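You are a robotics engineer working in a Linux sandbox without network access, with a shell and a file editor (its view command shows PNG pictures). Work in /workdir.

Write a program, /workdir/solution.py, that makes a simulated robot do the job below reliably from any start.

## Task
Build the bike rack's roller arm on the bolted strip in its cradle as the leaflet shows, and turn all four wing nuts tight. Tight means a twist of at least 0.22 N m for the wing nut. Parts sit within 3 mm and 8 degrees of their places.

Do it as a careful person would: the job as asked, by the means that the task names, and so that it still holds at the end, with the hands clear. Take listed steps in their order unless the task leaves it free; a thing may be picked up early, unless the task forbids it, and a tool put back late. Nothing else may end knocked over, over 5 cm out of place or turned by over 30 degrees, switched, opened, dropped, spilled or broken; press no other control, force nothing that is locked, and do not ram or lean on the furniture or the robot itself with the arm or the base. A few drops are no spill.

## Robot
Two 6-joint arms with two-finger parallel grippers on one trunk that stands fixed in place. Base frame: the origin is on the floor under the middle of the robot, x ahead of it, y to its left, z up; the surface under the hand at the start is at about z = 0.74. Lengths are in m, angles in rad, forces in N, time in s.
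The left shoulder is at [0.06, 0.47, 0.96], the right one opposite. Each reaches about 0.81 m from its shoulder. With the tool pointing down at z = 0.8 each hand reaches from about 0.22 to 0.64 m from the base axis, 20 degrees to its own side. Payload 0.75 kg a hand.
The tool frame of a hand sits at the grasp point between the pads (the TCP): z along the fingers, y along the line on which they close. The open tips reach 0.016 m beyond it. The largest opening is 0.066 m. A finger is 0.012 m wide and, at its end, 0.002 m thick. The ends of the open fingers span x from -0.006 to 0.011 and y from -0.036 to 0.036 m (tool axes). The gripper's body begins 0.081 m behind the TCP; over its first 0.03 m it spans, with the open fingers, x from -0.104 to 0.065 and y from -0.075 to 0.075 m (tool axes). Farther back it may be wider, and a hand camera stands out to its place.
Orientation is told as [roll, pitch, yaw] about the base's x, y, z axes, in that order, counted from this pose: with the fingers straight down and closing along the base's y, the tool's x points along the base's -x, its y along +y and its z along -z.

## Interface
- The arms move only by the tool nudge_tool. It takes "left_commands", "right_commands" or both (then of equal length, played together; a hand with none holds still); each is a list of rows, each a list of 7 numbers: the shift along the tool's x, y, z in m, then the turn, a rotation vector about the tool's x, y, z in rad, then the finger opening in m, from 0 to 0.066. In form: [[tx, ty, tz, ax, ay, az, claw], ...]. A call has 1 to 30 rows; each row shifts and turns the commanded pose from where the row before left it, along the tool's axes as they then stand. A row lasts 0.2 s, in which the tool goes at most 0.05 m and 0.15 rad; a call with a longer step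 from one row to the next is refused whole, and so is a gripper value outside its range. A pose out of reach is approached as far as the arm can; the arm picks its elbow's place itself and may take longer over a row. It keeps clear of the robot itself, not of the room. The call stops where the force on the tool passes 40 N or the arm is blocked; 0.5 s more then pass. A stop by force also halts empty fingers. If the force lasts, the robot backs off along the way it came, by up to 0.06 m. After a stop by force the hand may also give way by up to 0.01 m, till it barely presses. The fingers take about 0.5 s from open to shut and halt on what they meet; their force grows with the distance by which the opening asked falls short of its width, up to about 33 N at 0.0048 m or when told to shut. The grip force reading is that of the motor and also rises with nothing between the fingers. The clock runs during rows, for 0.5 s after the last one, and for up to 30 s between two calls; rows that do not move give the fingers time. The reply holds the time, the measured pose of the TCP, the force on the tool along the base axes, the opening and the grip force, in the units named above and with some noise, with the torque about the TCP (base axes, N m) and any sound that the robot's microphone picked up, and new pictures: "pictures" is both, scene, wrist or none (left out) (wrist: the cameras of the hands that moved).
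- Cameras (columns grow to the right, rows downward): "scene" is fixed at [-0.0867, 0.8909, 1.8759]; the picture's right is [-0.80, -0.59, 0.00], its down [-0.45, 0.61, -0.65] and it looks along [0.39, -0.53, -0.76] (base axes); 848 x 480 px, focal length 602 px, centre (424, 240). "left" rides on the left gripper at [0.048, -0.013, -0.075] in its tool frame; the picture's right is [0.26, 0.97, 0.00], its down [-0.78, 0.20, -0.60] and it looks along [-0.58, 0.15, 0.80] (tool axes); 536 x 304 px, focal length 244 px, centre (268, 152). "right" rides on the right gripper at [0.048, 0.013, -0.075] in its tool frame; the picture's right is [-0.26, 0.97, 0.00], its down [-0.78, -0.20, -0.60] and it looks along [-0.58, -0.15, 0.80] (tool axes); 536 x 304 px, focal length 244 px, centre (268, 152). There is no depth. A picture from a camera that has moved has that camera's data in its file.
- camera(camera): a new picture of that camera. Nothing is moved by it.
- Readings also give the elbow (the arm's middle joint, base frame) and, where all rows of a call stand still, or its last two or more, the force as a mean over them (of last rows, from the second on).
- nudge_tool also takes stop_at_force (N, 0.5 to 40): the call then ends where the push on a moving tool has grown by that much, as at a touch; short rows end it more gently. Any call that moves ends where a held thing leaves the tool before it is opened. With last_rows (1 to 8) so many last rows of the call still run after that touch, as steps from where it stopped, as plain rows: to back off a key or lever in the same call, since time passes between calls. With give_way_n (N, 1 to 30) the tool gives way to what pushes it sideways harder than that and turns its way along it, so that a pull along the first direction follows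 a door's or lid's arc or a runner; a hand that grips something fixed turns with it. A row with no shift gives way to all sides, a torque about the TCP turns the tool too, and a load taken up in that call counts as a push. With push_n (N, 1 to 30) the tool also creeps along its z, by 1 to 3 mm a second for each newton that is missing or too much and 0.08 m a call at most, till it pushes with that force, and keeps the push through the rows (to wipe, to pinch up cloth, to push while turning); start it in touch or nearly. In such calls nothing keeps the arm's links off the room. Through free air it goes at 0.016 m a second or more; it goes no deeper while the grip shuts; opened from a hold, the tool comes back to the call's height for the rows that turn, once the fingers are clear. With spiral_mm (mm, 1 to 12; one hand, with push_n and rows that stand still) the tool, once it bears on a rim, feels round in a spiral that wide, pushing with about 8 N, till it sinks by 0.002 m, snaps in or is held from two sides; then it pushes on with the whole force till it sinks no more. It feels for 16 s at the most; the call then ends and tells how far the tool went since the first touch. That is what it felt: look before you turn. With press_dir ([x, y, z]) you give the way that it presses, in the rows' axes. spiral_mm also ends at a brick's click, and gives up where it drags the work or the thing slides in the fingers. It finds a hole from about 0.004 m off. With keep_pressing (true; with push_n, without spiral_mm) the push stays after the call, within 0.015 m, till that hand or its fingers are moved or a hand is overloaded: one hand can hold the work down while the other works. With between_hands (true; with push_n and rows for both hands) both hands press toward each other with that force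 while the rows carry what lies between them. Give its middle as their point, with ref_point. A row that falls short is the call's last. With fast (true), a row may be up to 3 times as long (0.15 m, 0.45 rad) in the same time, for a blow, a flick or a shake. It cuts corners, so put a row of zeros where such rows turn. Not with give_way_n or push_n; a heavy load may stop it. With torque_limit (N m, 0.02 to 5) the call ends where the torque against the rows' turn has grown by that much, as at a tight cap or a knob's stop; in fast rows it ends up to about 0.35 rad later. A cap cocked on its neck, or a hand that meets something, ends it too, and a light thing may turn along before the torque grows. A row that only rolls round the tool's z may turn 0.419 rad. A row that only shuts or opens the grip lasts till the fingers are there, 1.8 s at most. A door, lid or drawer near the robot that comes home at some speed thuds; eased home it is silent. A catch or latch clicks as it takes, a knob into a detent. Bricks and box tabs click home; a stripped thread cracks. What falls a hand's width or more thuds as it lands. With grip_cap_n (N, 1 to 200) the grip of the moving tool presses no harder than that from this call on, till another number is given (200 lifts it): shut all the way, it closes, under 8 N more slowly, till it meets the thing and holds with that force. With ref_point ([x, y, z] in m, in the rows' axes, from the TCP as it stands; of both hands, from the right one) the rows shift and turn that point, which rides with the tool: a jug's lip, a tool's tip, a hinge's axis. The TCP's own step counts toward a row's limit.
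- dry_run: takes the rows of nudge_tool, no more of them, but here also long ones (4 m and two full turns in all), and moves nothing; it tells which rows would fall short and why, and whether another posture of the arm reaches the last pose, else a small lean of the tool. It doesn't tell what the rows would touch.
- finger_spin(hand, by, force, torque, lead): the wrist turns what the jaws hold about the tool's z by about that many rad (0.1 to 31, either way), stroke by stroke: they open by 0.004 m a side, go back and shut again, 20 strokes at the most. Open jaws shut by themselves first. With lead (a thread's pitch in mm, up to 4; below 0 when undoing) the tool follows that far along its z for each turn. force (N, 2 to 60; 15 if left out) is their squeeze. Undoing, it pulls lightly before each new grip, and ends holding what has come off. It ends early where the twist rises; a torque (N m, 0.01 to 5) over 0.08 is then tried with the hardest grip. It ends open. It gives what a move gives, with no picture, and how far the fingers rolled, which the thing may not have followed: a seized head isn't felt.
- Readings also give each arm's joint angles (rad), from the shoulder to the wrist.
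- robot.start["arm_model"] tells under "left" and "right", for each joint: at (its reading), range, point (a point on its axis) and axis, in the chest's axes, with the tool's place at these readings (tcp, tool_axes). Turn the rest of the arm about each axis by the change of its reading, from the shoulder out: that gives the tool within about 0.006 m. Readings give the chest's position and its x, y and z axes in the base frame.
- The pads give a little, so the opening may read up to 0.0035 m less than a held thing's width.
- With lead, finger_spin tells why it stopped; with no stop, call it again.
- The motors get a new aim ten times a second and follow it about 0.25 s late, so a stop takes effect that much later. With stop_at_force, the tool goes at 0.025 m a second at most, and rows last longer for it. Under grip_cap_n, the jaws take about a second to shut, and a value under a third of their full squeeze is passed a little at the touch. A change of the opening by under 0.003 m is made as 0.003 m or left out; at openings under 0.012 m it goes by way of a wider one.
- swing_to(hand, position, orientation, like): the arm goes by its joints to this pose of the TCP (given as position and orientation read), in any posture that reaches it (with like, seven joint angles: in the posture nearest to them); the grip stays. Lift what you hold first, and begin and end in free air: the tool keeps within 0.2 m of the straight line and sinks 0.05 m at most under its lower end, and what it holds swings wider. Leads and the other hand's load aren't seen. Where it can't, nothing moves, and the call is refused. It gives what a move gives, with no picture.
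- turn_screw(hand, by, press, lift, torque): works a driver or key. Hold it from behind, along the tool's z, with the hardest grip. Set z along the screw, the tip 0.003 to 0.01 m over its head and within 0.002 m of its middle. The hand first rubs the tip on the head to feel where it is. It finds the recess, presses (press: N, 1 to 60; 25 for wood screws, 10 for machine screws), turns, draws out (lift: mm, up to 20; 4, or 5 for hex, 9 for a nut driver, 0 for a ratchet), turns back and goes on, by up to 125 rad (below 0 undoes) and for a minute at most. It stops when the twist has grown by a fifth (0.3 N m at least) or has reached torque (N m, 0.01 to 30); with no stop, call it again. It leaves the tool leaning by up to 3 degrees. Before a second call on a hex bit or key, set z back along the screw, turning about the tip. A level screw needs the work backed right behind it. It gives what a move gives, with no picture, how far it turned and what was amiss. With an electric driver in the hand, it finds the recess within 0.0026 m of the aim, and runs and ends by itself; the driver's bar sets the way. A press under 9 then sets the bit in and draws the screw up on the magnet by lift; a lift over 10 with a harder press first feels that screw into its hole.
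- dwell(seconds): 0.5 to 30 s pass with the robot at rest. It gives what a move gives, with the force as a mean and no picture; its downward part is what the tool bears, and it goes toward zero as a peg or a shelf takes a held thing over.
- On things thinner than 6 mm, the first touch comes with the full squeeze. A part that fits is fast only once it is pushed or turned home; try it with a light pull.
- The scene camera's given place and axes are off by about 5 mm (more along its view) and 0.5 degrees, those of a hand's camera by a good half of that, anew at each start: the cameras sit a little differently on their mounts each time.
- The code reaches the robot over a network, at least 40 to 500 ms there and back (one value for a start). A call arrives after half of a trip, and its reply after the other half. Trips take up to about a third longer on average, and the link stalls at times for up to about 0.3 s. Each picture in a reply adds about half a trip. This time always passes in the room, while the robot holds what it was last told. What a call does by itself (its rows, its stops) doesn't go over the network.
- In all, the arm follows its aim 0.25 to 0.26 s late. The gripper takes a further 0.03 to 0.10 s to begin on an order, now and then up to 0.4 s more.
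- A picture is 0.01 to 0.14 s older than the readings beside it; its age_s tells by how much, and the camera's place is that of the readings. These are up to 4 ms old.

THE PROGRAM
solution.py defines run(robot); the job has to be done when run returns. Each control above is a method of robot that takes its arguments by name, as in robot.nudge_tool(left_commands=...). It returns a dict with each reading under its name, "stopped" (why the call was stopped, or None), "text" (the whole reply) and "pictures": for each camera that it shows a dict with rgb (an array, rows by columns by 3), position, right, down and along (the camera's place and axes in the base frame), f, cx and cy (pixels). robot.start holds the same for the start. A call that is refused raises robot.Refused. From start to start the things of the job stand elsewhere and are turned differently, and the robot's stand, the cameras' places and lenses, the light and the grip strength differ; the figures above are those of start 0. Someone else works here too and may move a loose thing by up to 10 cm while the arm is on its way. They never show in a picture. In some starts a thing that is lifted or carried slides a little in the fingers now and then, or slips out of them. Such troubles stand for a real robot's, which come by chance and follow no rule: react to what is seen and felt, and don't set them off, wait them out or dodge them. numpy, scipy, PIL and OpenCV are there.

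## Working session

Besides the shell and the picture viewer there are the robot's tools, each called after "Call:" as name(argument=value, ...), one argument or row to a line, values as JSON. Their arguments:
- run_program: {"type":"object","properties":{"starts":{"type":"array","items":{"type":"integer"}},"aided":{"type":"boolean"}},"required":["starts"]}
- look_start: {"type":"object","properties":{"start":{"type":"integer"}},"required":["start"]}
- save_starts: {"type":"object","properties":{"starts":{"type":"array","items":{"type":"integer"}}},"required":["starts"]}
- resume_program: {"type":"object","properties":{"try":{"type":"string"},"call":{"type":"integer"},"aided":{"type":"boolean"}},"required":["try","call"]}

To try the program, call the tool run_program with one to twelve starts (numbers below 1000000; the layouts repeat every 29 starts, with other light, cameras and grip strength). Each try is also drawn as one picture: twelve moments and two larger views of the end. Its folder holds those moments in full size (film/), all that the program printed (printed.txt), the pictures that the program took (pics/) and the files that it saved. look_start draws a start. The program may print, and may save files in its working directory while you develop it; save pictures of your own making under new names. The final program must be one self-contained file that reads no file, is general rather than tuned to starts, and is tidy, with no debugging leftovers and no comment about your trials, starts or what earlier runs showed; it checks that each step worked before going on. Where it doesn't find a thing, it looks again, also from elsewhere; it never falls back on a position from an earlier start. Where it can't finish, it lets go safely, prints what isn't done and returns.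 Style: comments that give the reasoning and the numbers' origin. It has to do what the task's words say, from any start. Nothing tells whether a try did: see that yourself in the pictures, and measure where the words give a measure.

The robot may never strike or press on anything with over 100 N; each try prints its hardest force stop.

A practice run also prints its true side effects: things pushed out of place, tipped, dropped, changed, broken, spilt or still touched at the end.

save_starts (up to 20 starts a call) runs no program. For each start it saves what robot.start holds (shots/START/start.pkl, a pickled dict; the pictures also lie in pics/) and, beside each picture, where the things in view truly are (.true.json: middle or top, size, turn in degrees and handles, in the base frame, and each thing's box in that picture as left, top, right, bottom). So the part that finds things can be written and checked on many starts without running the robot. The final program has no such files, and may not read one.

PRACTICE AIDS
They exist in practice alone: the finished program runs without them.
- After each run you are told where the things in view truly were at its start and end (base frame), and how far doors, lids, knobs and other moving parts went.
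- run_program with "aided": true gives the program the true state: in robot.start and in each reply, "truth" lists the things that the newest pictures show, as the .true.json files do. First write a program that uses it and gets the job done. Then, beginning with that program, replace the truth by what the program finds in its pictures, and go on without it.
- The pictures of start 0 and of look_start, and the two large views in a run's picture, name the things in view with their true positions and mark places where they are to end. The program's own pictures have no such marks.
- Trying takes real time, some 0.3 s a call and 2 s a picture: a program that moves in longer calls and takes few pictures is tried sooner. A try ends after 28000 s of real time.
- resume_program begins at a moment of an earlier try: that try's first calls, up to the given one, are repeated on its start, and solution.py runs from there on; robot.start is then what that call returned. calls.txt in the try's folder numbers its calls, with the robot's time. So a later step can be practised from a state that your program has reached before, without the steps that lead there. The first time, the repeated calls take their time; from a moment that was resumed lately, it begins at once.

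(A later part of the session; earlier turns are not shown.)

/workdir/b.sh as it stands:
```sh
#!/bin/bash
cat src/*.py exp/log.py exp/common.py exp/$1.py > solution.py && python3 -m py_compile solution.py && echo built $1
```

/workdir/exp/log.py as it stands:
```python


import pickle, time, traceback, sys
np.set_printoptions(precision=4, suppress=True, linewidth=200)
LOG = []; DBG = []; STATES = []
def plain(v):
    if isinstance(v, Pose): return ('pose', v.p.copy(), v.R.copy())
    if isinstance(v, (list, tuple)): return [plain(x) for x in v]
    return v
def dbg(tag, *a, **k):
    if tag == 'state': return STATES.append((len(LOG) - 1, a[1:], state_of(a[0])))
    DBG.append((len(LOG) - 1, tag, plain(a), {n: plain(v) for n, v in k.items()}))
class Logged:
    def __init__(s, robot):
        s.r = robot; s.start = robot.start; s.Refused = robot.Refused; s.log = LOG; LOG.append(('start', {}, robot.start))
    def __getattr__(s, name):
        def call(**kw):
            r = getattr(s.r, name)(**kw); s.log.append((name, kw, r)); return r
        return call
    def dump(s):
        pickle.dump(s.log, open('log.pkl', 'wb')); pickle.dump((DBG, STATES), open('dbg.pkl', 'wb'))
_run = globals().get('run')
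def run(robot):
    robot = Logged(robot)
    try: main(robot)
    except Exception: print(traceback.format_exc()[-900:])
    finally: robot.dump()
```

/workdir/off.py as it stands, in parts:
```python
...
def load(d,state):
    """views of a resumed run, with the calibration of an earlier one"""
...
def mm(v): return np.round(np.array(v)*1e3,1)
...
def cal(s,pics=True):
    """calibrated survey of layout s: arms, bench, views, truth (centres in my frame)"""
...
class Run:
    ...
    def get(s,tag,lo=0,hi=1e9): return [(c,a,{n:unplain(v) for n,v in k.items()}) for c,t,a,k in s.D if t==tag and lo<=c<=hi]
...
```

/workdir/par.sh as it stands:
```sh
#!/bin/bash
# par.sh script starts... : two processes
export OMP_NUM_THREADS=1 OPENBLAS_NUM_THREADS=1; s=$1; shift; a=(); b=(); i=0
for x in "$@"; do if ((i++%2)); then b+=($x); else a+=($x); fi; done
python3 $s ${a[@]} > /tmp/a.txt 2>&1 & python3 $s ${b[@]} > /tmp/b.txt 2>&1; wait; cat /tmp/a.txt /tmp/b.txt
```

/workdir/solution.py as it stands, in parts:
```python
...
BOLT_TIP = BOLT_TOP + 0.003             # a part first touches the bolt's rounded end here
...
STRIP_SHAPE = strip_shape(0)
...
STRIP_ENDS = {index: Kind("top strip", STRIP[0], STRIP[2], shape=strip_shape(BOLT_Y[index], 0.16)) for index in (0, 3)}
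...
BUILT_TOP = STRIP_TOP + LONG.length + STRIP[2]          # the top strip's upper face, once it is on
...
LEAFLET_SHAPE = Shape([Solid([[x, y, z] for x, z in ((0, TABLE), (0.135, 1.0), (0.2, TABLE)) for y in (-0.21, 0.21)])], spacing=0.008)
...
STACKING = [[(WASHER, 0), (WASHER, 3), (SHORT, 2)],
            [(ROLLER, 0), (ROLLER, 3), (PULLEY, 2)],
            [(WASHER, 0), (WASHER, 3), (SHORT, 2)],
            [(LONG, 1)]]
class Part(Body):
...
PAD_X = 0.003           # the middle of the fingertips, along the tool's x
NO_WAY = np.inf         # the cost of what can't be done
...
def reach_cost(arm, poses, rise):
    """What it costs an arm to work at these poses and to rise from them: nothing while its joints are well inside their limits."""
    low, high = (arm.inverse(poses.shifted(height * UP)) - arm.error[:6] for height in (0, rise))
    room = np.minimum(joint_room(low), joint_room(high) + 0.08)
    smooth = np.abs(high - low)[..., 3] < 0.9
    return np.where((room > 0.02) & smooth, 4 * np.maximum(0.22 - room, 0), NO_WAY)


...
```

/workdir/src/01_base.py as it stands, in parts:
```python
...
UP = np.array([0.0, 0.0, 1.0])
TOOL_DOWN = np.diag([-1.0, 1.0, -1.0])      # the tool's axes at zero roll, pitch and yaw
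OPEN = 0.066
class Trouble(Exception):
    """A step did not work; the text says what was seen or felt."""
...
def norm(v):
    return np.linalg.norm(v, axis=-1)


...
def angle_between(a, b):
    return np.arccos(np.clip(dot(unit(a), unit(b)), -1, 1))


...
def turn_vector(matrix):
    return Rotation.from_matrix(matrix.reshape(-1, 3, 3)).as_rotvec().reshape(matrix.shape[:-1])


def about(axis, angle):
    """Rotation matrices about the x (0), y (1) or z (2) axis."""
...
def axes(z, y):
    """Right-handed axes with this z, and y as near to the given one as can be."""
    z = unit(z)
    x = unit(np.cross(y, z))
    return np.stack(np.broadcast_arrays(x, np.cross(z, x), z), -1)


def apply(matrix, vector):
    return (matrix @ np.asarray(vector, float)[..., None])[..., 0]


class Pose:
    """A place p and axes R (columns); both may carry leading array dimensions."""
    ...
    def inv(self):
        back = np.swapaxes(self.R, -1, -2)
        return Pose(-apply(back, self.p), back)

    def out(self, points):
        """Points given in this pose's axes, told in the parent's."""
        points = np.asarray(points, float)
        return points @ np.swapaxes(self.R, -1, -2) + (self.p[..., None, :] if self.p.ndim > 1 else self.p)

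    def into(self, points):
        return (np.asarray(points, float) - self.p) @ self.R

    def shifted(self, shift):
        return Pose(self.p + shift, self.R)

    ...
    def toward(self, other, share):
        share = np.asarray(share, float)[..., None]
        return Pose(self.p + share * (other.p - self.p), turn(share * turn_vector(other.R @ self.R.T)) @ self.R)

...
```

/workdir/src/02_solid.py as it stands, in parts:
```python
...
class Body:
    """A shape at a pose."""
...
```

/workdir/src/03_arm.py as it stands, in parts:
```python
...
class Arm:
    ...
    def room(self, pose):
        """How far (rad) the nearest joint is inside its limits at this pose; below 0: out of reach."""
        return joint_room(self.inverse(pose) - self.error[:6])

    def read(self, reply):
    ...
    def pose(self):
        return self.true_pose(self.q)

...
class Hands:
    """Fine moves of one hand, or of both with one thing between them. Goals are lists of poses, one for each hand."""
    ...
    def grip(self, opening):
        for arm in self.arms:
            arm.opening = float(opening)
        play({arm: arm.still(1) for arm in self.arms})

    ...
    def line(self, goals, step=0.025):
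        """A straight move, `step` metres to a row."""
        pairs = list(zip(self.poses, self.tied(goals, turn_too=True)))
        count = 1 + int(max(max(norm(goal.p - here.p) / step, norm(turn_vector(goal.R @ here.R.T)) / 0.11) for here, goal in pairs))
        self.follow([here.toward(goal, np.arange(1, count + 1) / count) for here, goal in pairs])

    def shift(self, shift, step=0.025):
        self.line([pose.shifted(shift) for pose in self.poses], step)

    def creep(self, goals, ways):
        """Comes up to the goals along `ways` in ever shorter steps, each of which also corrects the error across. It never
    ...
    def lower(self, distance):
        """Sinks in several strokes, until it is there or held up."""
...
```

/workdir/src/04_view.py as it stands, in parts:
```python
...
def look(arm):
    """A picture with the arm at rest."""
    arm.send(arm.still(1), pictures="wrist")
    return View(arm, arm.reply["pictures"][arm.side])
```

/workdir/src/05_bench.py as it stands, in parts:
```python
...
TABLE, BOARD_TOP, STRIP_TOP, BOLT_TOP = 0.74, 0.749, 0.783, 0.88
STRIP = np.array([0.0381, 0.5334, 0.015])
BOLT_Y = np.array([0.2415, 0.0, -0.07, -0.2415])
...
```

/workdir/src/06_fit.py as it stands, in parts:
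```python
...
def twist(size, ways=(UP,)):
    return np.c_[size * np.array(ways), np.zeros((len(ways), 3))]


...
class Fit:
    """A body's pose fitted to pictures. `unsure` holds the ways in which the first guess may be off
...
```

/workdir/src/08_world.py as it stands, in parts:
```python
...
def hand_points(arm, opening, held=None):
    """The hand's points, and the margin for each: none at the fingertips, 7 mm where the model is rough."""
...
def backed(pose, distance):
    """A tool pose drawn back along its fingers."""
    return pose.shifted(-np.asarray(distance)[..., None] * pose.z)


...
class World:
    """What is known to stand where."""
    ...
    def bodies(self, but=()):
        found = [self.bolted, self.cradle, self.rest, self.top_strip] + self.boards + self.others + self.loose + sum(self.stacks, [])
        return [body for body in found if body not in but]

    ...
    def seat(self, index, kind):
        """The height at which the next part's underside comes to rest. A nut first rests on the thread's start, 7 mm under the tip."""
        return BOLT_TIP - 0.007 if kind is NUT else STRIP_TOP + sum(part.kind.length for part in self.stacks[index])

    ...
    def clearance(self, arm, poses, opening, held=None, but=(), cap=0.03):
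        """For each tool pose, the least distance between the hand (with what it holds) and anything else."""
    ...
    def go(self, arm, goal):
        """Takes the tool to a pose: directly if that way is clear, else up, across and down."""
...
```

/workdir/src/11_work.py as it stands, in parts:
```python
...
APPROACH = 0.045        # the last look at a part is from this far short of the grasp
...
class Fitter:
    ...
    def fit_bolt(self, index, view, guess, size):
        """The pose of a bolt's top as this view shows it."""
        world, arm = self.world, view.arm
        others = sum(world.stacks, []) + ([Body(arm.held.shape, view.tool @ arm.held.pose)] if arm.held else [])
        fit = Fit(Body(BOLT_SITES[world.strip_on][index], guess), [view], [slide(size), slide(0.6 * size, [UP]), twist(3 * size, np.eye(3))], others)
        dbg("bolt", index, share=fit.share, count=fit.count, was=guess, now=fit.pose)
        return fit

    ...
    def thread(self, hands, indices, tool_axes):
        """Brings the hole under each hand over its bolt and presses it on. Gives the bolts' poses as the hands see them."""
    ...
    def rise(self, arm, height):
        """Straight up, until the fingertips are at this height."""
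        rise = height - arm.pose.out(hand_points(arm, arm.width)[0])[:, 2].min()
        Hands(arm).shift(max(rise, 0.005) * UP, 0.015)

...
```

```bash
cd /workdir; cp -r src bak/src_0300; cat > src/12_strip.py <<'EOF'


# ---------------------------------------------------------------- the top strip

STRIP_OPENING = STRIP[0] + 0.018


def strip_end(strip, index):
    return strip @ Pose((0, BOLT_Y[index], 0))


def strip_grasp(world, arm, index, places, limit):
    """The best hold on one end of the top strip at all these places, and on the bolts: its cost, and the tool's pose in that
    end's axes. The fingers close across the width, inward of the hole. They may lean along the strip; leaning across it,
    they hold it by two edges, which friction allows."""
    inward, along, across, flip = (np.ravel(a) for a in np.meshgrid(
        (0.024, 0.04, 0.06, 0.08), np.radians(np.arange(-50, 51, 10)), np.radians(np.arange(-15, 16, 5)), (-1, 1)))
    turned = about(1, across) @ about(0, along) @ about(2, flip * np.pi / 2) @ TOOL_DOWN
    grasps = Pose(np.outer(inward, (0, -arm.sign, 0)) - apply(turned, [PAD_X, 0, 0.008]), turned)
    lying = [strip_end(place, index) @ grasps for place in places]
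    built = world.bolt(index).shifted((BUILT_TOP - STRIP[2] / 2 - BOLT_TOP) * UP) @ grasps
    # The camera should look steeply down at the hole, and have it well inside its picture.
    camera = grasps @ arm.mount
    hole = camera.inv().p
    cost = (np.maximum(reach_cost(arm, lying[0], 0.01), reach_cost(arm, lying[-1], 0.14)) + reach_cost(arm, built, 0.05)
            + 0.5 * along ** 2 + 12 * across ** 2 + 8 * inward + np.where(arm.room(backed(lying[0], APPROACH)) > 0, 0, NO_WAY)
            + 3 * np.maximum(angle_between(camera.p, UP) - 0.5, 0) + 5 * np.maximum(np.abs(hole[:, 1] / hole[:, 2]) - 0.45, 0))
    best = (limit, None)
    for k in np.argsort(cost):
        if cost[k] >= best[0]:
            break
        gap = 0.01
        for poses in (lying[-1][k].shifted(np.arange(0, 0.15, 0.02)[:, None] * UP), backed(lying[0][k], [0.02, APPROACH]),
                      lying[0][k].toward(lying[-1][k], np.linspace(0, 1, 6)), built[k].shifted(np.arange(0, 0.05, 0.02)[:, None] * UP)):
            if gap > 0.003:
                gap = min(gap, world.clearance(arm, poses, STRIP_OPENING, but=[world.top_strip]).min())
        if gap > 0.003 and cost[k] + 150 * (0.01 - gap) < best[0]:
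            best = (cost[k] + 150 * (0.01 - gap), grasps[k])
    return best if best[1] else (NO_WAY, None)


def plan_strip(world):
    """For both hands in their order: the arm, its end and its grasp; and the place at which the second hand takes hold.
    Where the strip lies far out and to one side, the nearer hand first slides it over its rest toward the other."""
    here, best = world.top_strip.pose, (NO_WAY, None, None)
    first, second = sorted(zip(world.arms, STRIP_ENDS), key=lambda own: norm(own[0].shoulder - strip_end(here, own[1]).p))
    skin = STRIP_SHAPE.solids[0].skin(0.008)
    # The rest's blocks are 0.135 m from its middle and 0.044 m wide, so they still carry the strip after these moves.
    places = [(0, here)] + [(0.5 + 3 * slide, here.shifted([-0.005, -first[0].sign * slide, 0]).turned(-share * turn_vector(here.R)[2] * UP))
                            for slide in (0, 0.03, 0.06, 0.09, 0.12) for share in (0, 1)]
    for cost, place in places:
        if place is here or min(body.gap(place.out(skin), 0.01).min() for body in world.bodies([world.top_strip, world.rest])) > 0.004:
            far, far_grasp = strip_grasp(world, *second, [place], best[0] - cost - 0.2)
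            near, near_grasp = strip_grasp(world, *first, [here, place], best[0] - cost - far) if far_grasp else (NO_WAY, None)
            if near_grasp:
                best = (cost + far + near, [(*first, near_grasp), (*second, far_grasp)], place)
    if best[1] is None:
        raise Trouble("the hands can't reach both ends of the top strip")
    dbg("strip plan", cost=best[0], was=here, now=best[2], turned=[np.r_[1e3 * g.p[1], np.degrees(Rotation.from_matrix(g.R @ TOOL_DOWN).as_euler("zxy"))] for _, _, g in best[1]])
    return best[1:]


class StripFitter(Fitter):
    """The top strip goes over all four bolts at once, so it takes both hands."""

    def take_end(self, arm, index, grasp):
        """Closes a hand on its end of the top strip."""
        world, hands = self.world, Hands(arm)
        end = Part(STRIP_ENDS[index], strip_end(world.top_strip.pose, index))
        hands.grip(OPEN)
        world.go(arm, backed(end.pose @ grasp, APPROACH))
        fit = Fit(end, [look(arm)], [slide(0.005), slide(0.001, [UP]), twist(0.015)], sum(world.stacks, []))
        dbg("strip end", share=fit.share, count=fit.count, was=end.pose, now=fit.pose)
        if fit.share < 0.4:
            raise Trouble("the top strip is not where it was")
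        tool = fit.pose @ grasp
        hands.grip(STRIP_OPENING)
        hands.creep([tool], tool.z)
        hands.grip(0)
        dbg("closed", width=arm.width, off=tool.into(arm.pose.p))
        if not -0.005 < arm.width - STRIP[0] < 0.004:
            raise Trouble(f"the fingers closed to {arm.width:.4f} m on the top strip")
        arm.held = Part(end.kind, arm.pose.inv() @ fit.pose)

    def take_strip(self):
        world = self.world
        holds, place = plan_strip(world)
        for arm, index, grasp in holds:
            self.take_end(arm, index, grasp)
            if place is not world.top_strip.pose:
                Hands(arm).line([strip_end(place, index).shifted(0.002 * UP) @ grasp], 0.008)
                world.top_strip.pose = place
        hands = Hands(*world.arms)
        hands.shift(0.02 * UP, 0.008)
        hands.shift((BOLT_TIP + STRIP[2] / 2 - place.p[2]) * UP, 0.015)

    def set_strip(self):
        world, hands = self.world, Hands(*self.world.arms)
        self.take_strip()
        bolts, depth = self.thread(hands, list(STRIP_ENDS), [world.bolted.pose.R @ arm.held.pose.R.T for arm in world.arms])
        short = hands.lower(BOLT_TIP - depth - BUILT_TOP + STRIP[2])
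        dbg("lowered", off=short)
        hands.grip(STRIP_OPENING)
        for arm in world.arms:
            arm.held = None
        world.top_strip.pose = world.bolted.pose.shifted((BUILT_TOP - STRIP[2] / 2) * UP)
        world.strip_on = True
        for arm, index, bolt in zip(world.arms, STRIP_ENDS, bolts):
            self.rise(arm, BOLT_TIP + 0.02)
            Hands(arm).grip(OPEN)
            self.fit_bolt(index, look(arm), bolt, 0.002)
EOF
cat > t36.py <<'EOF'
import off,sys,time
from off import *
def dbg(t,*a,**k): out.append('%.1f %s %s'%(k['cost'],mm(k['now'].p-k['was'].p)[:2].round(),' '.join(str(x.round().astype(int)) for x in k['turned'])))
off.dbg=dbg
for s in map(int,sys.argv[1:]):
    arms,B,V,T=cal(s,False); W=World(arms,B); out=[]; t=time.time()
    W.others.append(Body(LEAFLET_SHAPE,Pose(*pickle.load(open('cache/found%d.pkl'%s,'rb'))[1])))
    for kind,i in sum(STACKING,[]): W.stacks[i].append(Part(kind,Pose((*W.bolt(i).p[:2],W.seat(i,kind)+kind.length/2))))
    try: plan_strip(W)
    except Trouble as e: out.append('NO')
    print(s,B.places[1].round(2),*out,'%.0fs'%(time.time()-t),sep=' | ')
EOF
./par.sh t36.py $(seq 0 28) | sort -n
```

```text
0 | [0.62 0.09 0.1 ] | 3.5 [ -5. -30.] [-20  90 -10   0] [ 17 -90  30  -5] | 7s
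1 | [ 0.58 -0.    0.07] | 0.7 [0. 0.] [-27 -90   0   0] [ 18 -90  20  -5] | 0s
2 | [ 0.58  0.1  -0.06] | 1.7 [ -5. -30.] [-28 -90  10   0] [ 17 -90  40   0] | 5s
3 | [0.63 0.07 0.11] | 7.1 [ -5. -30.] [-17  90 -40   0] [20 90 50 -5] | 10s
4 | [0.62 0.11 0.05] | 2.6 [ -5. -30.] [-28 -90  10  -5] [ 17 -90  30 -10] | 1s
5 | [ 0.62 -0.05  0.01] | 2.2 [0. 0.] [ 28  90 -10 -10] [-17  90 -40  -5] | 1s
6 | [ 0.58 -0.05  0.02] | 1.0 [0. 0.] [26 90 10  0] [-27 -90   0 -10] | 1s
7 | [0.58 0.1  0.  ] | 1.2 [0. 0.] [-26 -90 -10   5] [ 17 -90  30   0] | 0s
8 | [ 0.62 -0.05  0.01] | 3.9 [0. 0.] [ 28  90 -10 -10] [-17  90 -40  -5] | 6s
9 | [ 0.61  0.12 -0.01] | 4.0 [ -5. -60.] [-17  90 -40   5] [ 17 -90  40   0] | 11s
10 | [0.63 0.07 0.09] | NO | 11s
11 | [ 0.63 -0.08  0.05] | 2.9 [-5. 30.] [ 18 -90  20  -5] [-17  90 -40   0] | 4s
12 | [0.63 0.09 0.01] | 3.1 [ -5. -30.] [-17  90 -30   5] [ 17 -90  40  -5] | 4s
13 | [ 0.53 -0.19 -0.02] | 1.3 [0. 0.] [27 90  0  5] [-17  90 -30   0] | 1s
14 | [ 0.58  0.02 -0.05] | 0.7 [0. 0.] [26 90 10  0] [-18  90 -20   0] | 0s
15 | [ 0.62 -0.07  0.  ] | 4.7 [-5. 30.] [ 30  90 -20 -15] [-17  90 -30  -5] | 7s
16 | [0.57 0.1  0.04] | 1.5 [0. 0.] [-17  90 -40   5] [ 17 -90  30   0] | 3s
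17 | [0.63 0.17 0.1 ] | 5.7 [ -5. -60.] [-17  90 -40   5] [ 17 -90  40 -15] | 7s
18 | [ 0.63  0.17 -0.03] | 3.4 [  -5. -120.] [-17  90 -30   0] [ 17 -90  30  -5] | 6s
19 | [ 0.63  0.14 -0.01] | 4.2 [ -5. -60.] [-24 -90 -20   0] [ 17 -90  30 -10] | 7s
20 | [ 0.58  0.14 -0.02] | 1.5 [ -5. -30.] [-27 -90   0   0] [ 17 -90  40   0] | 4s
21 | [0.63 0.1  0.  ] | 2.6 [ -5. -30.] [-27 -90   0 -10] [ 17 -90  30 -10] | 1s
22 | [ 0.57  0.1  -0.02] | 1.7 [0. 0.] [-27 -90   0   5] [ 17 -90  30   5] | 5s
23 | [ 0.62 -0.07  0.05] | 2.4 [-5. 30.] [ 18 -90  20  -5] [-17  90 -30   0] | 4s
24 | [ 0.53  0.11 -0.03] | 0.6 [0. 0.] [-27 -90   0   0] [ 17 -90  40   0] | 0s
25 | [0.63 0.07 0.02] | 3.9 [ -5. -60.] [-17  90 -30   0] [ 17 -90  40  -5] | 6s
26 | [0.62 0.07 0.02] | 4.3 [0. 0.] [-17  90 -40   5] [ 17 -90  40 -10] | 9s
27 | [0.52 0.12 0.03] | 0.6 [0. 0.] [-17  90 -30   0] [ 18 -90  20   0] | 0s
28 | [ 0.63 -0.07 -0.  ] | 4.5 [-5. 30.] [ 44  90 -10 -15] [-17  90 -30  -5] | 6s
```

```bash
cd /workdir; cat > t37.py <<'EOF'
from off import *
import sys
for s in map(int,sys.argv[1:]):
    arms,B,V,T=cal(s,False); W=World(arms,B); world=W
    W.others.append(Body(LEAFLET_SHAPE,Pose(*pickle.load(open('cache/found%d.pkl'%s,'rb'))[1])))
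    for kind,i in sum(STACKING,[]): W.stacks[i].append(Part(kind,Pose((*W.bolt(i).p[:2],W.seat(i,kind)+kind.length/2))))
    print(s,B.places[0].round(2),B.places[1].round(2), 'leaf',W.others[1].pose.p.round(2),turn_vector(W.others[1].pose.R)[2].round(2))
    here=W.top_strip.pose; sg=np.sign(here.p[1])
    place=here.shifted([-0.005, -sg * .06, 0]).turned(-turn_vector(here.R)[2] * UP)
    names={id(W.bolted):'bolted',id(W.cradle):'cradle',id(W.others[1]):'leaf',id(W.rest):'rest'}
    for arm,index in zip(arms,(0,3)):
        inward, along, across, flip = (np.ravel(a) for a in np.meshgrid(
            (0.024, 0.04, 0.06, 0.08), np.radians(np.arange(-50, 51, 10)), np.radians(np.arange(-15, 16, 5)), (-1, 1)))
        turned = about(1, across) @ about(0, along) @ about(2, flip * np.pi / 2) @ TOOL_DOWN
        grasps = Pose(np.outer(inward, (0, -arm.sign, 0)) - apply(turned, [PAD_X, 0, 0.008]), turned)
        lying = strip_end(place,index) @ grasps
        built = world.bolt(index).shifted((BUILT_TOP - STRIP[2] / 2 - BOLT_TOP) * UP) @ grasps
        camera = grasps @ arm.mount; hole = camera.inv().p
        C=np.c_[reach_cost(arm, lying, 0.14),reach_cost(arm, built, 0.05),0.5 * along ** 2 + 12 * across ** 2 + 8 * inward,3 * np.maximum(angle_between(camera.p, UP) - 0.5, 0),5 * np.maximum(np.abs(hole[:, 1] / hole[:, 2]) - 0.45, 0)]
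        for k in np.argsort(C.sum(1))[:40:8]:
            P=lying[k].shifted(np.arange(0, 0.15, 0.02)[:, None] * UP); pts,mg=hand_points(arm,STRIP_OPENING)
            F=P.out(pts).reshape(-1,3); g=[((b.gap(F,.03).reshape(-1,len(pts))-mg).min(),names.get(id(b),getattr(getattr(b,'kind',None),'name','other'))) for b in W.bodies([W.top_strip])]
            print('  ',arm.side,inward[k],*np.degrees([along[k],across[k]]).round(),flip[k],C[k].round(1),[(mm(a),n) for a,n in sorted(g)[:2]],mm(world.clearance(arm,built[k][None],STRIP_OPENING)))
EOF
python3 t37.py 10 15 | sed 's/np.float64//g'
```

```text
10 [0.53 0.03 0.  ] [0.63 0.07 0.09] leaf [ 0.75 -0.03 -0.  ] -0.08
   left 0.024 -20.0 -5.0 1 [0.4 0.  0.3 0.  0. ] [((-8.1), 'roller'), ((-3.8), 'washer')] [14.2]
   left 0.024 -40.0 -5.0 1 [0.5 0.  0.5 0.  0. ] [((-8.1), 'roller'), ((-3.5), 'washer')] [12.9]
   left 0.024 -10.0 -15.0 1 [0.  0.  1.  0.1 0. ] [((-20.5), 'roller'), ((-8.0), 'washer')] [14.6]
   left 0.04 -30.0 -15.0 1 [0.  0.  1.3 0.  0. ] [((-19.5), 'roller'), ((-9.0), 'bolted')] [16.1]
   left 0.024 -20.0 -10.0 -1 [0.1 0.  0.6 0.7 0. ] [((-14.0), 'roller'), ((-8.2), 'washer')] [15.1]
   right 0.024 20.0 -10.0 -1 [0.3 0.  0.6 0.  0. ] [((-10.6), 'roller'), ((-7.0), 'washer')] [14.]
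   right 0.024 40.0 -10.0 -1 [0.4 0.  0.8 0.  0. ] [((6.6), 'roller'), ((6.9), 'cradle')] [12.3]
   right 0.024 50.0 -5.0 -1 [0.7 0.  0.7 0.  0. ] [((-6.8), 'other'), ((8.5), 'cradle')] [12.]
   right 0.04 50.0 -5.0 -1 [0.8 0.  0.8 0.  0. ] [((-6.8), 'other'), ((5.3), 'cradle')] [13.4]
   right 0.04 30.0 -5.0 1 [0.6 0.  0.5 0.8 0. ] [((-8.0), 'roller'), ((-4.9), 'washer')] [20.6]
15 [ 0.52 -0.07 -0.01] [ 0.62 -0.07  0.  ] leaf [ 0.71 -0.12  0.  ] 0.11
   left 0.024 -20.0 -5.0 1 [0.4 0.  0.3 0.  0. ] [((14.4), 'cradle'), ((17.0), 'bolted')] [14.2]
   left 0.024 -10.0 -10.0 -1 [0.3 0.  0.6 0.1 0. ] [((-3.3), 'roller'), ((2.2), 'washer')] [15.5]
   left 0.024 -30.0 -15.0 1 [0.  0.  1.2 0.  0. ] [((7.4), 'cradle'), ((13.0), 'bolted')] [12.9]
   left 0.024 0.0 -15.0 -1 [0.3 0.  1.  0.  0. ] [((-18.5), 'roller'), ((-6.7), 'washer')] [13.8]
   left 0.024 -20.0 -10.0 -1 [0.1 0.  0.6 0.6 0. ] [((10.1), 'cradle'), ((10.3), 'roller')] [15.]
   right 0.024 20.0 -5.0 -1 [0.3 0.  0.3 0.  0. ] [((-1.2), 'roller'), ((3.1), 'washer')] [14.2]
   right 0.024 30.0 0.0 -1 [0.5 0.  0.3 0.  0. ] [((-4.0), 'roller'), ((1.4), 'washer')] [14.7]
   right 0.024 40.0 -10.0 -1 [0.2 0.  0.8 0.  0. ] [((-15.5), 'roller'), ((-6.9), 'washer')] [12.4]
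   right 0.04 40.0 0.0 -1 [0.6 0.  0.6 0.  0. ] [((-3.1), 'roller'), ((1.0), 'rest')] [18.1]
   right 0.04 20.0 -5.0 1 [0.4 0.  0.5 0.1 0.4] [((1.7), 'rest'), ((8.2), 'cradle')] [22.1]
```

```bash
cd /workdir; python3 - <<'EOF'
p='src/12_strip.py'; s=open(p).read()
s=s.replace("(0.024, 0.04, 0.06, 0.08), np.radians(np.arange(-50, 51, 10))","(-0.014, 0.004, 0.024, 0.045, 0.07, 0.1), np.radians(np.arange(-50, 51, 10))")
s=s.replace("+ 12 * across ** 2 + 8 * inward +","+ 12 * across ** 2 + 6 * np.abs(inward - 0.01) +")
s=s.replace("The fingers close across the width, inward of the hole.","The fingers close across the width, near the hole.")
open(p,'w').write(s)
EOF
./par.sh t36.py $(seq 0 28) | sort -n
```

```text
0 | [0.62 0.09 0.1 ] | 2.9 [-5.  0.] [ -7 -90   0   0] [-21 -90  30  -5] | 11s
1 | [ 0.58 -0.    0.07] | 0.4 [0. 0.] [-27 -90   0   0] [  0 -90  10  -5] | 0s
2 | [ 0.58  0.1  -0.06] | 0.7 [0. 0.] [ -7 -90   0   0] [-21 -90  40   5] | 1s
3 | [0.63 0.07 0.11] | 2.1 [ -5. -30.] [ 20  90 -20   0] [-21 -90  30  -5] | 4s
4 | [0.62 0.11 0.05] | 2.1 [-5.  0.] [-28 -90  10  -5] [-21 -90  30 -10] | 3s
5 | [ 0.62 -0.05  0.01] | 1.4 [0. 0.] [-21 -90  30   0] [ 20  90 -20  -5] | 1s
6 | [ 0.58 -0.05  0.02] | 0.5 [0. 0.] [ 7 90  0  0] [ 21  90 -30   5] | 1s
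7 | [0.58 0.1  0.  ] | 0.7 [0. 0.] [  2  90 -20   0] [-21 -90  30   0] | 0s
8 | [ 0.62 -0.05  0.01] | 1.5 [0. 0.] [-21 -90  30   0] [ 20  90 -20  -5] | 1s
9 | [ 0.61  0.12 -0.01] | 1.8 [ -5. -30.] [ 20  90 -20  -5] [-21 -90  40  -5] | 4s
10 | [0.63 0.07 0.09] | 2.4 [ -5. -30.] [ 20  90 -20  -5] [-21 -90  40  -5] | 7s
11 | [ 0.63 -0.08  0.05] | 1.6 [0. 0.] [  0 -90  10  -5] [ 21  90 -40  -5] | 1s
12 | [0.63 0.09 0.01] | 1.5 [0. 0.] [ 20  90 -20  -5] [-21 -90  30 -10] | 0s
13 | [ 0.53 -0.19 -0.02] | 0.6 [0. 0.] [ 7 90  0  5] [ 21  90 -30  -5] | 0s
14 | [ 0.58  0.02 -0.05] | 0.4 [0. 0.] [26 90 10  0] [  2  90 -20   0] | 0s
15 | [ 0.62 -0.07  0.  ] | 1.4 [0. 0.] [-21 -90  30  -5] [ 21  90 -30  -5] | 1s
16 | [0.57 0.1  0.04] | 0.7 [0. 0.] [  3  90 -30   0] [-21 -90  30  -5] | 0s
17 | [0.63 0.17 0.1 ] | 3.0 [ -5. -60.] [ 21  90 -30   0] [-21 -90  30 -10] | 6s
18 | [ 0.63  0.17 -0.03] | 2.6 [ -5. -90.] [ 20  90 -20   0] [-21 -90  30  -5] | 6s
19 | [ 0.63  0.14 -0.01] | 2.4 [-5.  0.] [ 20  90 -20  -5] [-21 -90  40 -10] | 5s
20 | [ 0.58  0.14 -0.02] | 0.6 [0. 0.] [ -7 -90   0   0] [-21 -90  30  -5] | 0s
21 | [0.63 0.1  0.  ] | 1.9 [0. 0.] [-27 -90   0 -10] [-21 -90  30 -10] | 0s
22 | [ 0.57  0.1  -0.02] | 0.6 [0. 0.] [  0  90 -10   0] [-21 -90  40   0] | 0s
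23 | [ 0.62 -0.07  0.05] | 1.2 [0. 0.] [  0 -90  10  -5] [ 21  90 -30  -5] | 0s
24 | [ 0.53  0.11 -0.03] | 0.2 [0. 0.] [ -7 -90   0   0] [ -3 -90  30   0] | 0s
25 | [0.63 0.07 0.02] | 1.9 [ -5. -30.] [ 20  90 -20  -5] [-21 -90  30  -5] | 2s
26 | [0.62 0.07 0.02] | 1.6 [0. 0.] [ 21  90 -30   0] [-20 -90  20 -10] | 2s
27 | [0.52 0.12 0.03] | 0.2 [0. 0.] [  2  90 -20   0] [ -2 -90  20   0] | 0s
28 | [ 0.63 -0.07 -0.  ] | 1.8 [0. 0.] [-21 -90  30  -5] [ 21  90 -30 -10] | 1s
```

```bash
cd /workdir; ./b.sh e14
```

```text
built e14
```

Call:
run_program(
  starts=[1,17,5],
  aided=true,
)

```text
start 1: the program ran to its end; ended at 700 s after 461 calls; force stops 0; side effects: none; picture: runs/021_start1/film.png
truly, at the start (base frame, m): top strip middle [0.573, -0.003, 0.768], turned -86.0 degrees; rack roller middle [0.393, 0.307, 0.77], turned 65.0 degrees; nylon washer middle [0.41, 0.387, 0.759], turned -90.0 degrees; nylon washer middle [0.41, 0.453, 0.759], turned -90.0 degrees; short spacer middle [0.454, 0.391, 0.763], turned 0.0 degrees; rack roller middle [0.471, -0.396, 0.779], turned -73.0 degrees; nylon washer middle [0.422, -0.338, 0.759], turned -86.0 degrees; nylon washer middle [0.427, -0.404, 0.759], turned -86.0 degrees; short spacer middle [0.491, -0.333, 0.763], turned -86.0 degrees; rope pulley middle [0.554, -0.398, 0.756], turned 74.0 degrees; long spacer middle [0.459, 0.469, 0.784], turned -11.0 degrees; wing nut middle [0.346, 0.476, 0.757], turned -63.0 degrees; wing nut middle [0.309, 0.348, 0.75], turned -8.0 degrees; wing nut middle [0.359, -0.291, 0.747], turned 180.0 degrees; wing nut middle [0.357, -0.409, 0.76], turned -176.0 degrees; bolted strip middle [0.47, 0.03, 0.823], turned -90.0 degrees
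truly, at the end (base frame, m): top strip middle [0.47, 0.031, 0.861], turned -90.0 degrees; rack roller middle [0.471, 0.271, 0.818], turned 74.0 degrees; rope pulley middle [0.471, -0.039, 0.818], turned -180.0 degrees; wing nut middle [0.347, 0.474, 0.757], turned -63.0 degrees; wing nut middle [0.309, 0.348, 0.75], turned -8.0 degrees; wing nut middle [0.359, -0.291, 0.747], turned 180.0 degrees; wing nut middle [0.361, -0.409, 0.76], turned -176.0 degrees; left peg board middle [0.445, 0.42, 0.751], turned -90.0 degrees; right peg board middle [0.463, -0.368, 0.752], turned -86.0 degrees

start 17: the program ran to its end; ended at 745 s after 490 calls; force stops 0; side effects: none; picture: runs/021_start17/film.png
truly, at the start (base frame, m): top strip middle [0.624, 0.174, 0.768], turned -84.0 degrees; rack roller middle [0.595, 0.487, 0.779], turned -90.0 degrees; nylon washer middle [0.455, 0.487, 0.759], turned -90.0 degrees; nylon washer middle [0.455, 0.553, 0.759], turned -90.0 degrees; short spacer middle [0.408, 0.396, 0.754], turned -179.0 degrees; rack roller middle [0.412, -0.207, 0.779], turned -17.0 degrees; nylon washer middle [0.46, -0.227, 0.759], turned -90.0 degrees; nylon washer middle [0.46, -0.293, 0.759], turned -90.0 degrees; rope pulley middle [0.641, -0.313, 0.755], turned -134.0 degrees; long spacer middle [0.626, 0.628, 0.758], turned 178.0 degrees; wing nut middle [0.36, 0.574, 0.757], turned -19.0 degrees; wing nut middle [0.342, 0.528, 0.748], turned 12.0 degrees; wing nut middle [0.342, -0.189, 0.748], turned 59.0 degrees; wing nut middle [0.345, -0.314, 0.748], turned 1.0 degrees; bolted strip middle [0.52, 0.13, 0.823], turned -90.0 degrees; arm cradle middle [0.52, 0.13, 0.76], turned -90.0 degrees
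truly, at the end (base frame, m): top strip middle [0.521, 0.129, 0.861], turned -90.0 degrees; rack roller middle [0.519, 0.371, 0.818], turned -94.0 degrees; short spacer middle [0.519, 0.06, 0.797], turned 114.0 degrees; short spacer middle [0.519, 0.059, 0.839], turned -179.0 degrees; rope pulley middle [0.52, 0.06, 0.818], turned -91.0 degrees; long spacer middle [0.519, 0.13, 0.818], turned -157.0 degrees; wing nut middle [0.36, 0.573, 0.757], turned -19.0 degrees; wing nut middle [0.34, 0.528, 0.748], turned 11.0 degrees; wing nut middle [0.342, -0.189, 0.748], turned 59.0 degrees; wing nut middle [0.343, -0.314, 0.748], turned 1.0 degrees; left peg board middle [0.488, 0.52, 0.751], turned -90.0 degrees; plywood spacer middle [0.149, -0.853, 0.931], turned 92.0 degrees; right peg board middle [0.495, -0.261, 0.752], turned -90.0 degrees; plywood spacer middle [0.15, -0.877, 0.96], turned 92.0 degrees

start 5: the program ran to its end; ended at 1053 s after 656 calls; force stops 0; side effects: none; picture: runs/021_start5/film.png
truly, at the start (base frame, m): top strip middle [0.622, -0.053, 0.768], turned -89.0 degrees; rack roller middle [0.433, 0.184, 0.77], turned 93.0 degrees; short spacer middle [0.54, 0.249, 0.761], turned -70.0 degrees; rack roller middle [0.424, -0.42, 0.779], turned 96.0 degrees; nylon washer middle [0.47, -0.421, 0.759], turned -93.0 degrees; nylon washer middle [0.467, -0.487, 0.759], turned -93.0 degrees; short spacer middle [0.54, -0.424, 0.763], turned -93.0 degrees; rope pulley middle [0.537, -0.49, 0.764], turned -93.0 degrees; long spacer middle [0.682, 0.321, 0.758], turned -93.0 degrees; wing nut middle [0.391, 0.342, 0.757], turned -166.0 degrees; wing nut middle [0.543, 0.36, 0.757], turned 180.0 degrees; wing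 nut middle [0.64, -0.471, 0.757], turned -10.0 degrees; wing nut middle [0.374, -0.469, 0.757], turned -43.0 degrees; bolted strip middle [0.52, -0.07, 0.823], turned -90.0 degrees; arm cradle middle [0.52, -0.07, 0.76], turned -90.0 degrees; strip rest middle [0.622, -0.053, 0.75], turned -89.0 degrees
truly, at the end (base frame, m): top strip middle [0.622, -0.053, 0.768], turned -89.0 degrees; rack roller middle [0.521, 0.172, 0.818], turned 89.0 degrees; nylon washer middle [0.521, 0.171, 0.85], turned -89.0 degrees; short spacer middle [0.413, 0.03, 0.754], turned -157.0 degrees; rack roller middle [0.52, -0.311, 0.818], turned 94.0 degrees; short spacer middle [0.52, -0.139, 0.797], turned -180.0 degrees; rope pulley middle [0.521, -0.14, 0.818], turned 64.0 degrees; long spacer middle [0.682, 0.321, 0.758], turned -93.0 degrees; wing nut middle [0.393, 0.343, 0.757], turned -166.0 degrees; wing nut middle [0.545, 0.36, 0.757], turned 180.0 degrees; wing nut middle [0.648, -0.465, 0.748], turned -41.0 degrees; wing nut middle [0.376, -0.469, 0.757], turned -41.0 degrees; bolted strip middle [0.521, -0.07, 0.823], turned -90.0 degrees; arm cradle middle [0.52, -0.07, 0.76], turned -90.0 degrees; strip rest middle [0.622, -0.053, 0.75], turned -89.0 degrees; left peg board middle [0.495, 0.32, 0.751], turned -90.0 degrees
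Traceback (most recent call last):
  File "solution.py", line 2094, in run
    try: main(robot)
         ~~~~^^^^^^^
  File "solution.py", line 2127, in main
    F.bring(kind,i)
    ~~~~~~~^^^^^^^^
  File "solution.py", line 1958, in bring
    raise Trouble(f"a {kind.name} could not be set on its bolt")
<run_path>.Trouble: a short spacer could not be set on its bolt
```

```bash
cd /workdir; python3 d.py 021_start1/ state; python3 d.py 021_start1/ pressed,before,lowered,"strip plan","strip end" | cut -c1-170; python3 d.py 021_start17 pressed,lowered,"strip plan","strip end" | cut -c1-170
```

```text
85 pressed washer depth=[8.4] off=[1.7 0.8 -2.9] tilt=0.08
90 lowered off=[-0.2]
116 pressed washer depth=[7.9] off=[1.6 0.2 -2.4] tilt=0.05
121 lowered off=[0.1]
149 pressed short spacer depth=[9.7] off=[2.1 0.1 7.3] tilt=0.01
154 lowered off=[-0.9]
185 pressed roller depth=[12.6] off=[-0.9 -0.2 20.4] tilt=0.00
191 lowered off=[-0.5]
218 pressed roller depth=[11.7] off=[1.4 0.2 21.3] tilt=0.00
224 lowered off=[0.7]
253 pressed pulley depth=[0.1] off=[3.8 -0.4 9.9] tilt=0.02
262 pressed pulley depth=[-0.5] off=[3.6 0.7 10.5] tilt=0.03
273 pressed pulley depth=[9.6] off=[2.2 -0.3 0.4] tilt=0.01
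277 lowered off=[1.3]
303 pressed washer depth=[8.8] off=[1.0 1.0 -3.3] tilt=0.09
305 lowered off=[-0.5]
346 pressed washer depth=[8.9] off=[1.9 0.6 -3.4] tilt=0.01
348 lowered off=[-0.4]
379 pressed short spacer depth=[5.4] off=[0.4 -0.6 11.6] tilt=0.02
382 lowered off=[-0.7]
433 pressed long spacer depth=[8.4] off=[0.7 -0.6 30.1] tilt=0.00
439 lowered off=[-1.1]
443 strip plan cost=2.82 now=[-5.0 -30.0 0.0][0 0 -6] turned=[18.34 90.00 -10.00 0.00] [-21.44 -90.00 40.00 -10.00]
448 strip end share=0.74 count=51 now=[-0.9 -1.0 -1.2][0 0 0]
458 strip end share=0.65 count=66 now=[-1.5 3.5 -1.0][0 0 -0]
478 pressed top strip depth=[11.8] off=[0.1 -1.3 -1.3] tilt=0.05
479 pressed top strip depth=[12.0] off=[-0.4 0.4 -1.5] tilt=0.01
481 lowered off=[-1.1 0.1]Traceback (most recent call last):
  File "/workdir/d.py", line 5, in <module>
    d=glob.glob('/workdir/runs/%s*'%sys.argv[1])[0]; D,S=pickle.load(open(d+'/dbg.pkl','rb'))
                                                                     ~~~~^^^^^^^^^^^^^^^^^^^
FileNotFoundError: [Errno 2] No such file or directory: '/workdir/runs/021_start1/film/dbg.pkl'
Traceback (most recent call last):
  File "/workdir/d.py", line 5, in <module>
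    d=glob.glob('/workdir/runs/%s*'%sys.argv[1])[0]; D,S=pickle.load(open(d+'/dbg.pkl','rb'))
                                                                     ~~~~^^^^^^^^^^^^^^^^^^^
FileNotFoundError: [Errno 2] No such file or directory: '/workdir/runs/021_start1/film/dbg.pkl'
```

```bash
cd /workdir; python3 d.py 021_start5 state; python3 d.py 021_start5 move,pressed,recognise | cut -c1-210 | tail -52
```

```text
[(66, ('washer', 0)), (97, ('washer', 3)), (128, ('short spacer', 2)), (160, ('roller', 0)), (204, ('roller', 3)), (236, ('pulley', 2)), (279, ('washer', 0)), (307, ('washer', 3)), (335, ('short spacer', 2))]
236 move pulley 2 right cost=0.00 at=[0.535 -0.489 0.764]t0 stop=None tool=[0.535 -0.486 0.775]t180
241 recognise pulley scores=0.91 shares=0.91 now=[0.1 0.6 0.1][-0 -0 1]
261 pressed pulley depth=[0.5] off=[4.7 1.3 9.5] tilt=0.02
271 pressed pulley depth=[13.5] off=[-0.1 -0.7 -3.5] tilt=0.01
279 move washer 0 left cost=0.00 at=[0.456 0.288 0.760]t0 stop=None tool=[0.458 0.291 0.770]t180
283 recognise washer scores=0.86 shares=0.86 now=[0.5 -0.5 -0.1][1 -1 -0]
302 pressed washer depth=[11.9] off=[-0.2 0.7 -6.4] tilt=0.09
307 move washer 3 right cost=0.00 at=[0.468 -0.420 0.760]t0 stop=None tool=[0.470 -0.422 0.770]t180
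311 recognise washer scores=0.88 shares=0.88 now=[-0.0 0.4 -0.0][-2 -1 -0]
329 pressed washer depth=[10.5] off=[0.1 -0.8 -5.0] tilt=0.10
335 move short spacer 2 left cost=1.63 at=[0.537 0.251 0.760]t26 stop=[0.357 -0.019 0.754]t0 tool=[0.537 0.254 0.761]t161
339 recognise short spacer scores=0.70 shares=0.70 now=[1.3 -0.6 0.2][1 -1 2]
358 recognise short spacer scores=0.74 shares=0.74 now=[0.6 1.0 -0.1][5 1 -1]
358 move short spacer 2 left cost=1.97 at=[0.358 -0.017 0.754]t0 stop=[0.407 0.031 0.754]t0 tool=[0.358 -0.013 0.761]t172
363 recognise short spacer scores=0.66 shares=0.66 now=[-0.1 1.7 -0.1][6 1 1]
382 recognise short spacer scores=0.71 shares=0.71 now=[1.0 0.4 0.1][-0 0 0]
382 move short spacer 2 left cost=1.94 at=[0.410 0.032 0.754]t0 stop=[0.357 -0.019 0.754]t0 tool=[0.406 0.032 0.761]t172
385 recognise short spacer scores=0.68 shares=0.68 now=[0.2 0.2 0.2][0 0 0]
405 recognise short spacer scores=0.54 shares=0.54 now=[0.3 -0.0 0.1][-0 0 -0]
405 move short spacer 2 left cost=2.37 at=[0.358 -0.019 0.754]t0 stop=[0.407 0.031 0.754]t0 tool=[0.358 -0.015 0.761]t172
408 recognise short spacer scores=0.56 shares=0.56 now=[0.3 0.1 0.1][-0 1 -0]
427 recognise short spacer scores=0.67 shares=0.67 now=[0.6 1.0 0.2][0 0 0]
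427 move short spacer 2 left cost=2.34 at=[0.409 0.032 0.754]t0 stop=[0.357 -0.019 0.754]t0 tool=[0.405 0.032 0.761]t172
430 recognise short spacer scores=0.67 shares=0.67 now=[-0.1 -0.0 0.2][0 0 -0]
450 recognise short spacer scores=0.56 shares=0.56 now=[0.7 -0.2 0.0][0 1 -0]
450 move short spacer 2 left cost=2.77 at=[0.359 -0.019 0.754]t0 stop=[0.407 0.031 0.754]t0 tool=[0.359 -0.015 0.761]t172
453 recognise short spacer scores=0.54 shares=0.54 now=[-0.1 0.0 0.1][-0 1 -0]
473 recognise short spacer scores=0.63 shares=0.63 now=[0.4 1.2 0.2][0 1 0]
473 move short spacer 2 left cost=2.74 at=[0.408 0.033 0.754]t0 stop=[0.357 -0.019 0.754]t0 tool=[0.404 0.033 0.761]t172
476 recognise short spacer scores=0.67 shares=0.67 now=[0.1 -0.1 0.2][0 0 -0]
496 recognise short spacer scores=0.55 shares=0.55 now=[0.6 0.0 0.1][-0 1 1]
496 move short spacer 2 left cost=3.17 at=[0.357 -0.020 0.754]t0 stop=[0.407 0.031 0.754]t0 tool=[0.357 -0.016 0.761]t172
499 recognise short spacer scores=0.54 shares=0.54 now=[-0.1 0.1 0.1][-0 1 -1]
519 recognise short spacer scores=0.72 shares=0.72 now=[0.7 0.4 0.1][-0 0 0]
519 move short spacer 2 left cost=3.14 at=[0.409 0.031 0.754]t0 stop=[0.357 -0.019 0.754]t0 tool=[0.405 0.031 0.761]t172
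522 recognise short spacer scores=0.66 shares=0.66 now=[-0.1 0.3 0.3][0 0 -0]
542 recognise short spacer scores=0.56 shares=0.56 now=[0.5 0.6 -0.1][3 1 -0]
542 move short spacer 2 left cost=3.57 at=[0.359 -0.019 0.754]t0 stop=[0.407 0.031 0.754]t0 tool=[0.359 -0.015 0.761]t172
545 recognise short spacer scores=0.54 shares=0.54 now=[0.1 0.0 0.1][1 1 -0]
565 recognise short spacer scores=0.66 shares=0.66 now=[0.4 0.8 -0.0][-0 3 -0]
565 move short spacer 2 left cost=3.54 at=[0.407 0.033 0.754]t0 stop=[0.357 -0.019 0.754]t0 tool=[0.407 0.037 0.761]t172
569 recognise short spacer scores=0.58 shares=0.58 now=[-0.5 -0.7 0.2][-1 0 -1]
588 recognise short spacer scores=0.56 shares=0.56 now=[0.7 0.2 0.2][-1 -0 -0]
588 move short spacer 2 left cost=3.99 at=[0.360 -0.020 0.754]t0 stop=[0.407 0.031 0.754]t0 tool=[0.360 -0.016 0.761]t172
591 recognise short spacer scores=0.63 shares=0.63 now=[-0.6 1.2 -0.2][4 2 0]
612 recognise short spacer scores=0.74 shares=0.74 now=[-0.5 0.6 -0.1][-1 5 -0]
612 move short spacer 2 left cost=3.94 at=[0.406 0.030 0.754]t0 stop=[0.357 -0.019 0.754]t0 tool=[0.406 0.034 0.761]t172
616 recognise short spacer scores=0.66 shares=0.66 now=[1.0 0.7 -0.2][4 1 0]
634 recognise short spacer scores=0.60 shares=0.60 now=[0.7 -0.1 0.2][0 0 -1]
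634 move short spacer 2 left cost=4.37 at=[0.358 -0.018 0.754]t0 stop=[0.407 0.031 0.754]t0 tool=[0.358 -0.014 0.761]t172
637 recognise short spacer scores=0.61 shares=0.61 now=[-0.1 0.2 0.2][-0 1 0]
656 recognise short spacer scores=0.67 shares=0.67 now=[0.6 0.8 0.2][0 1 0]
```

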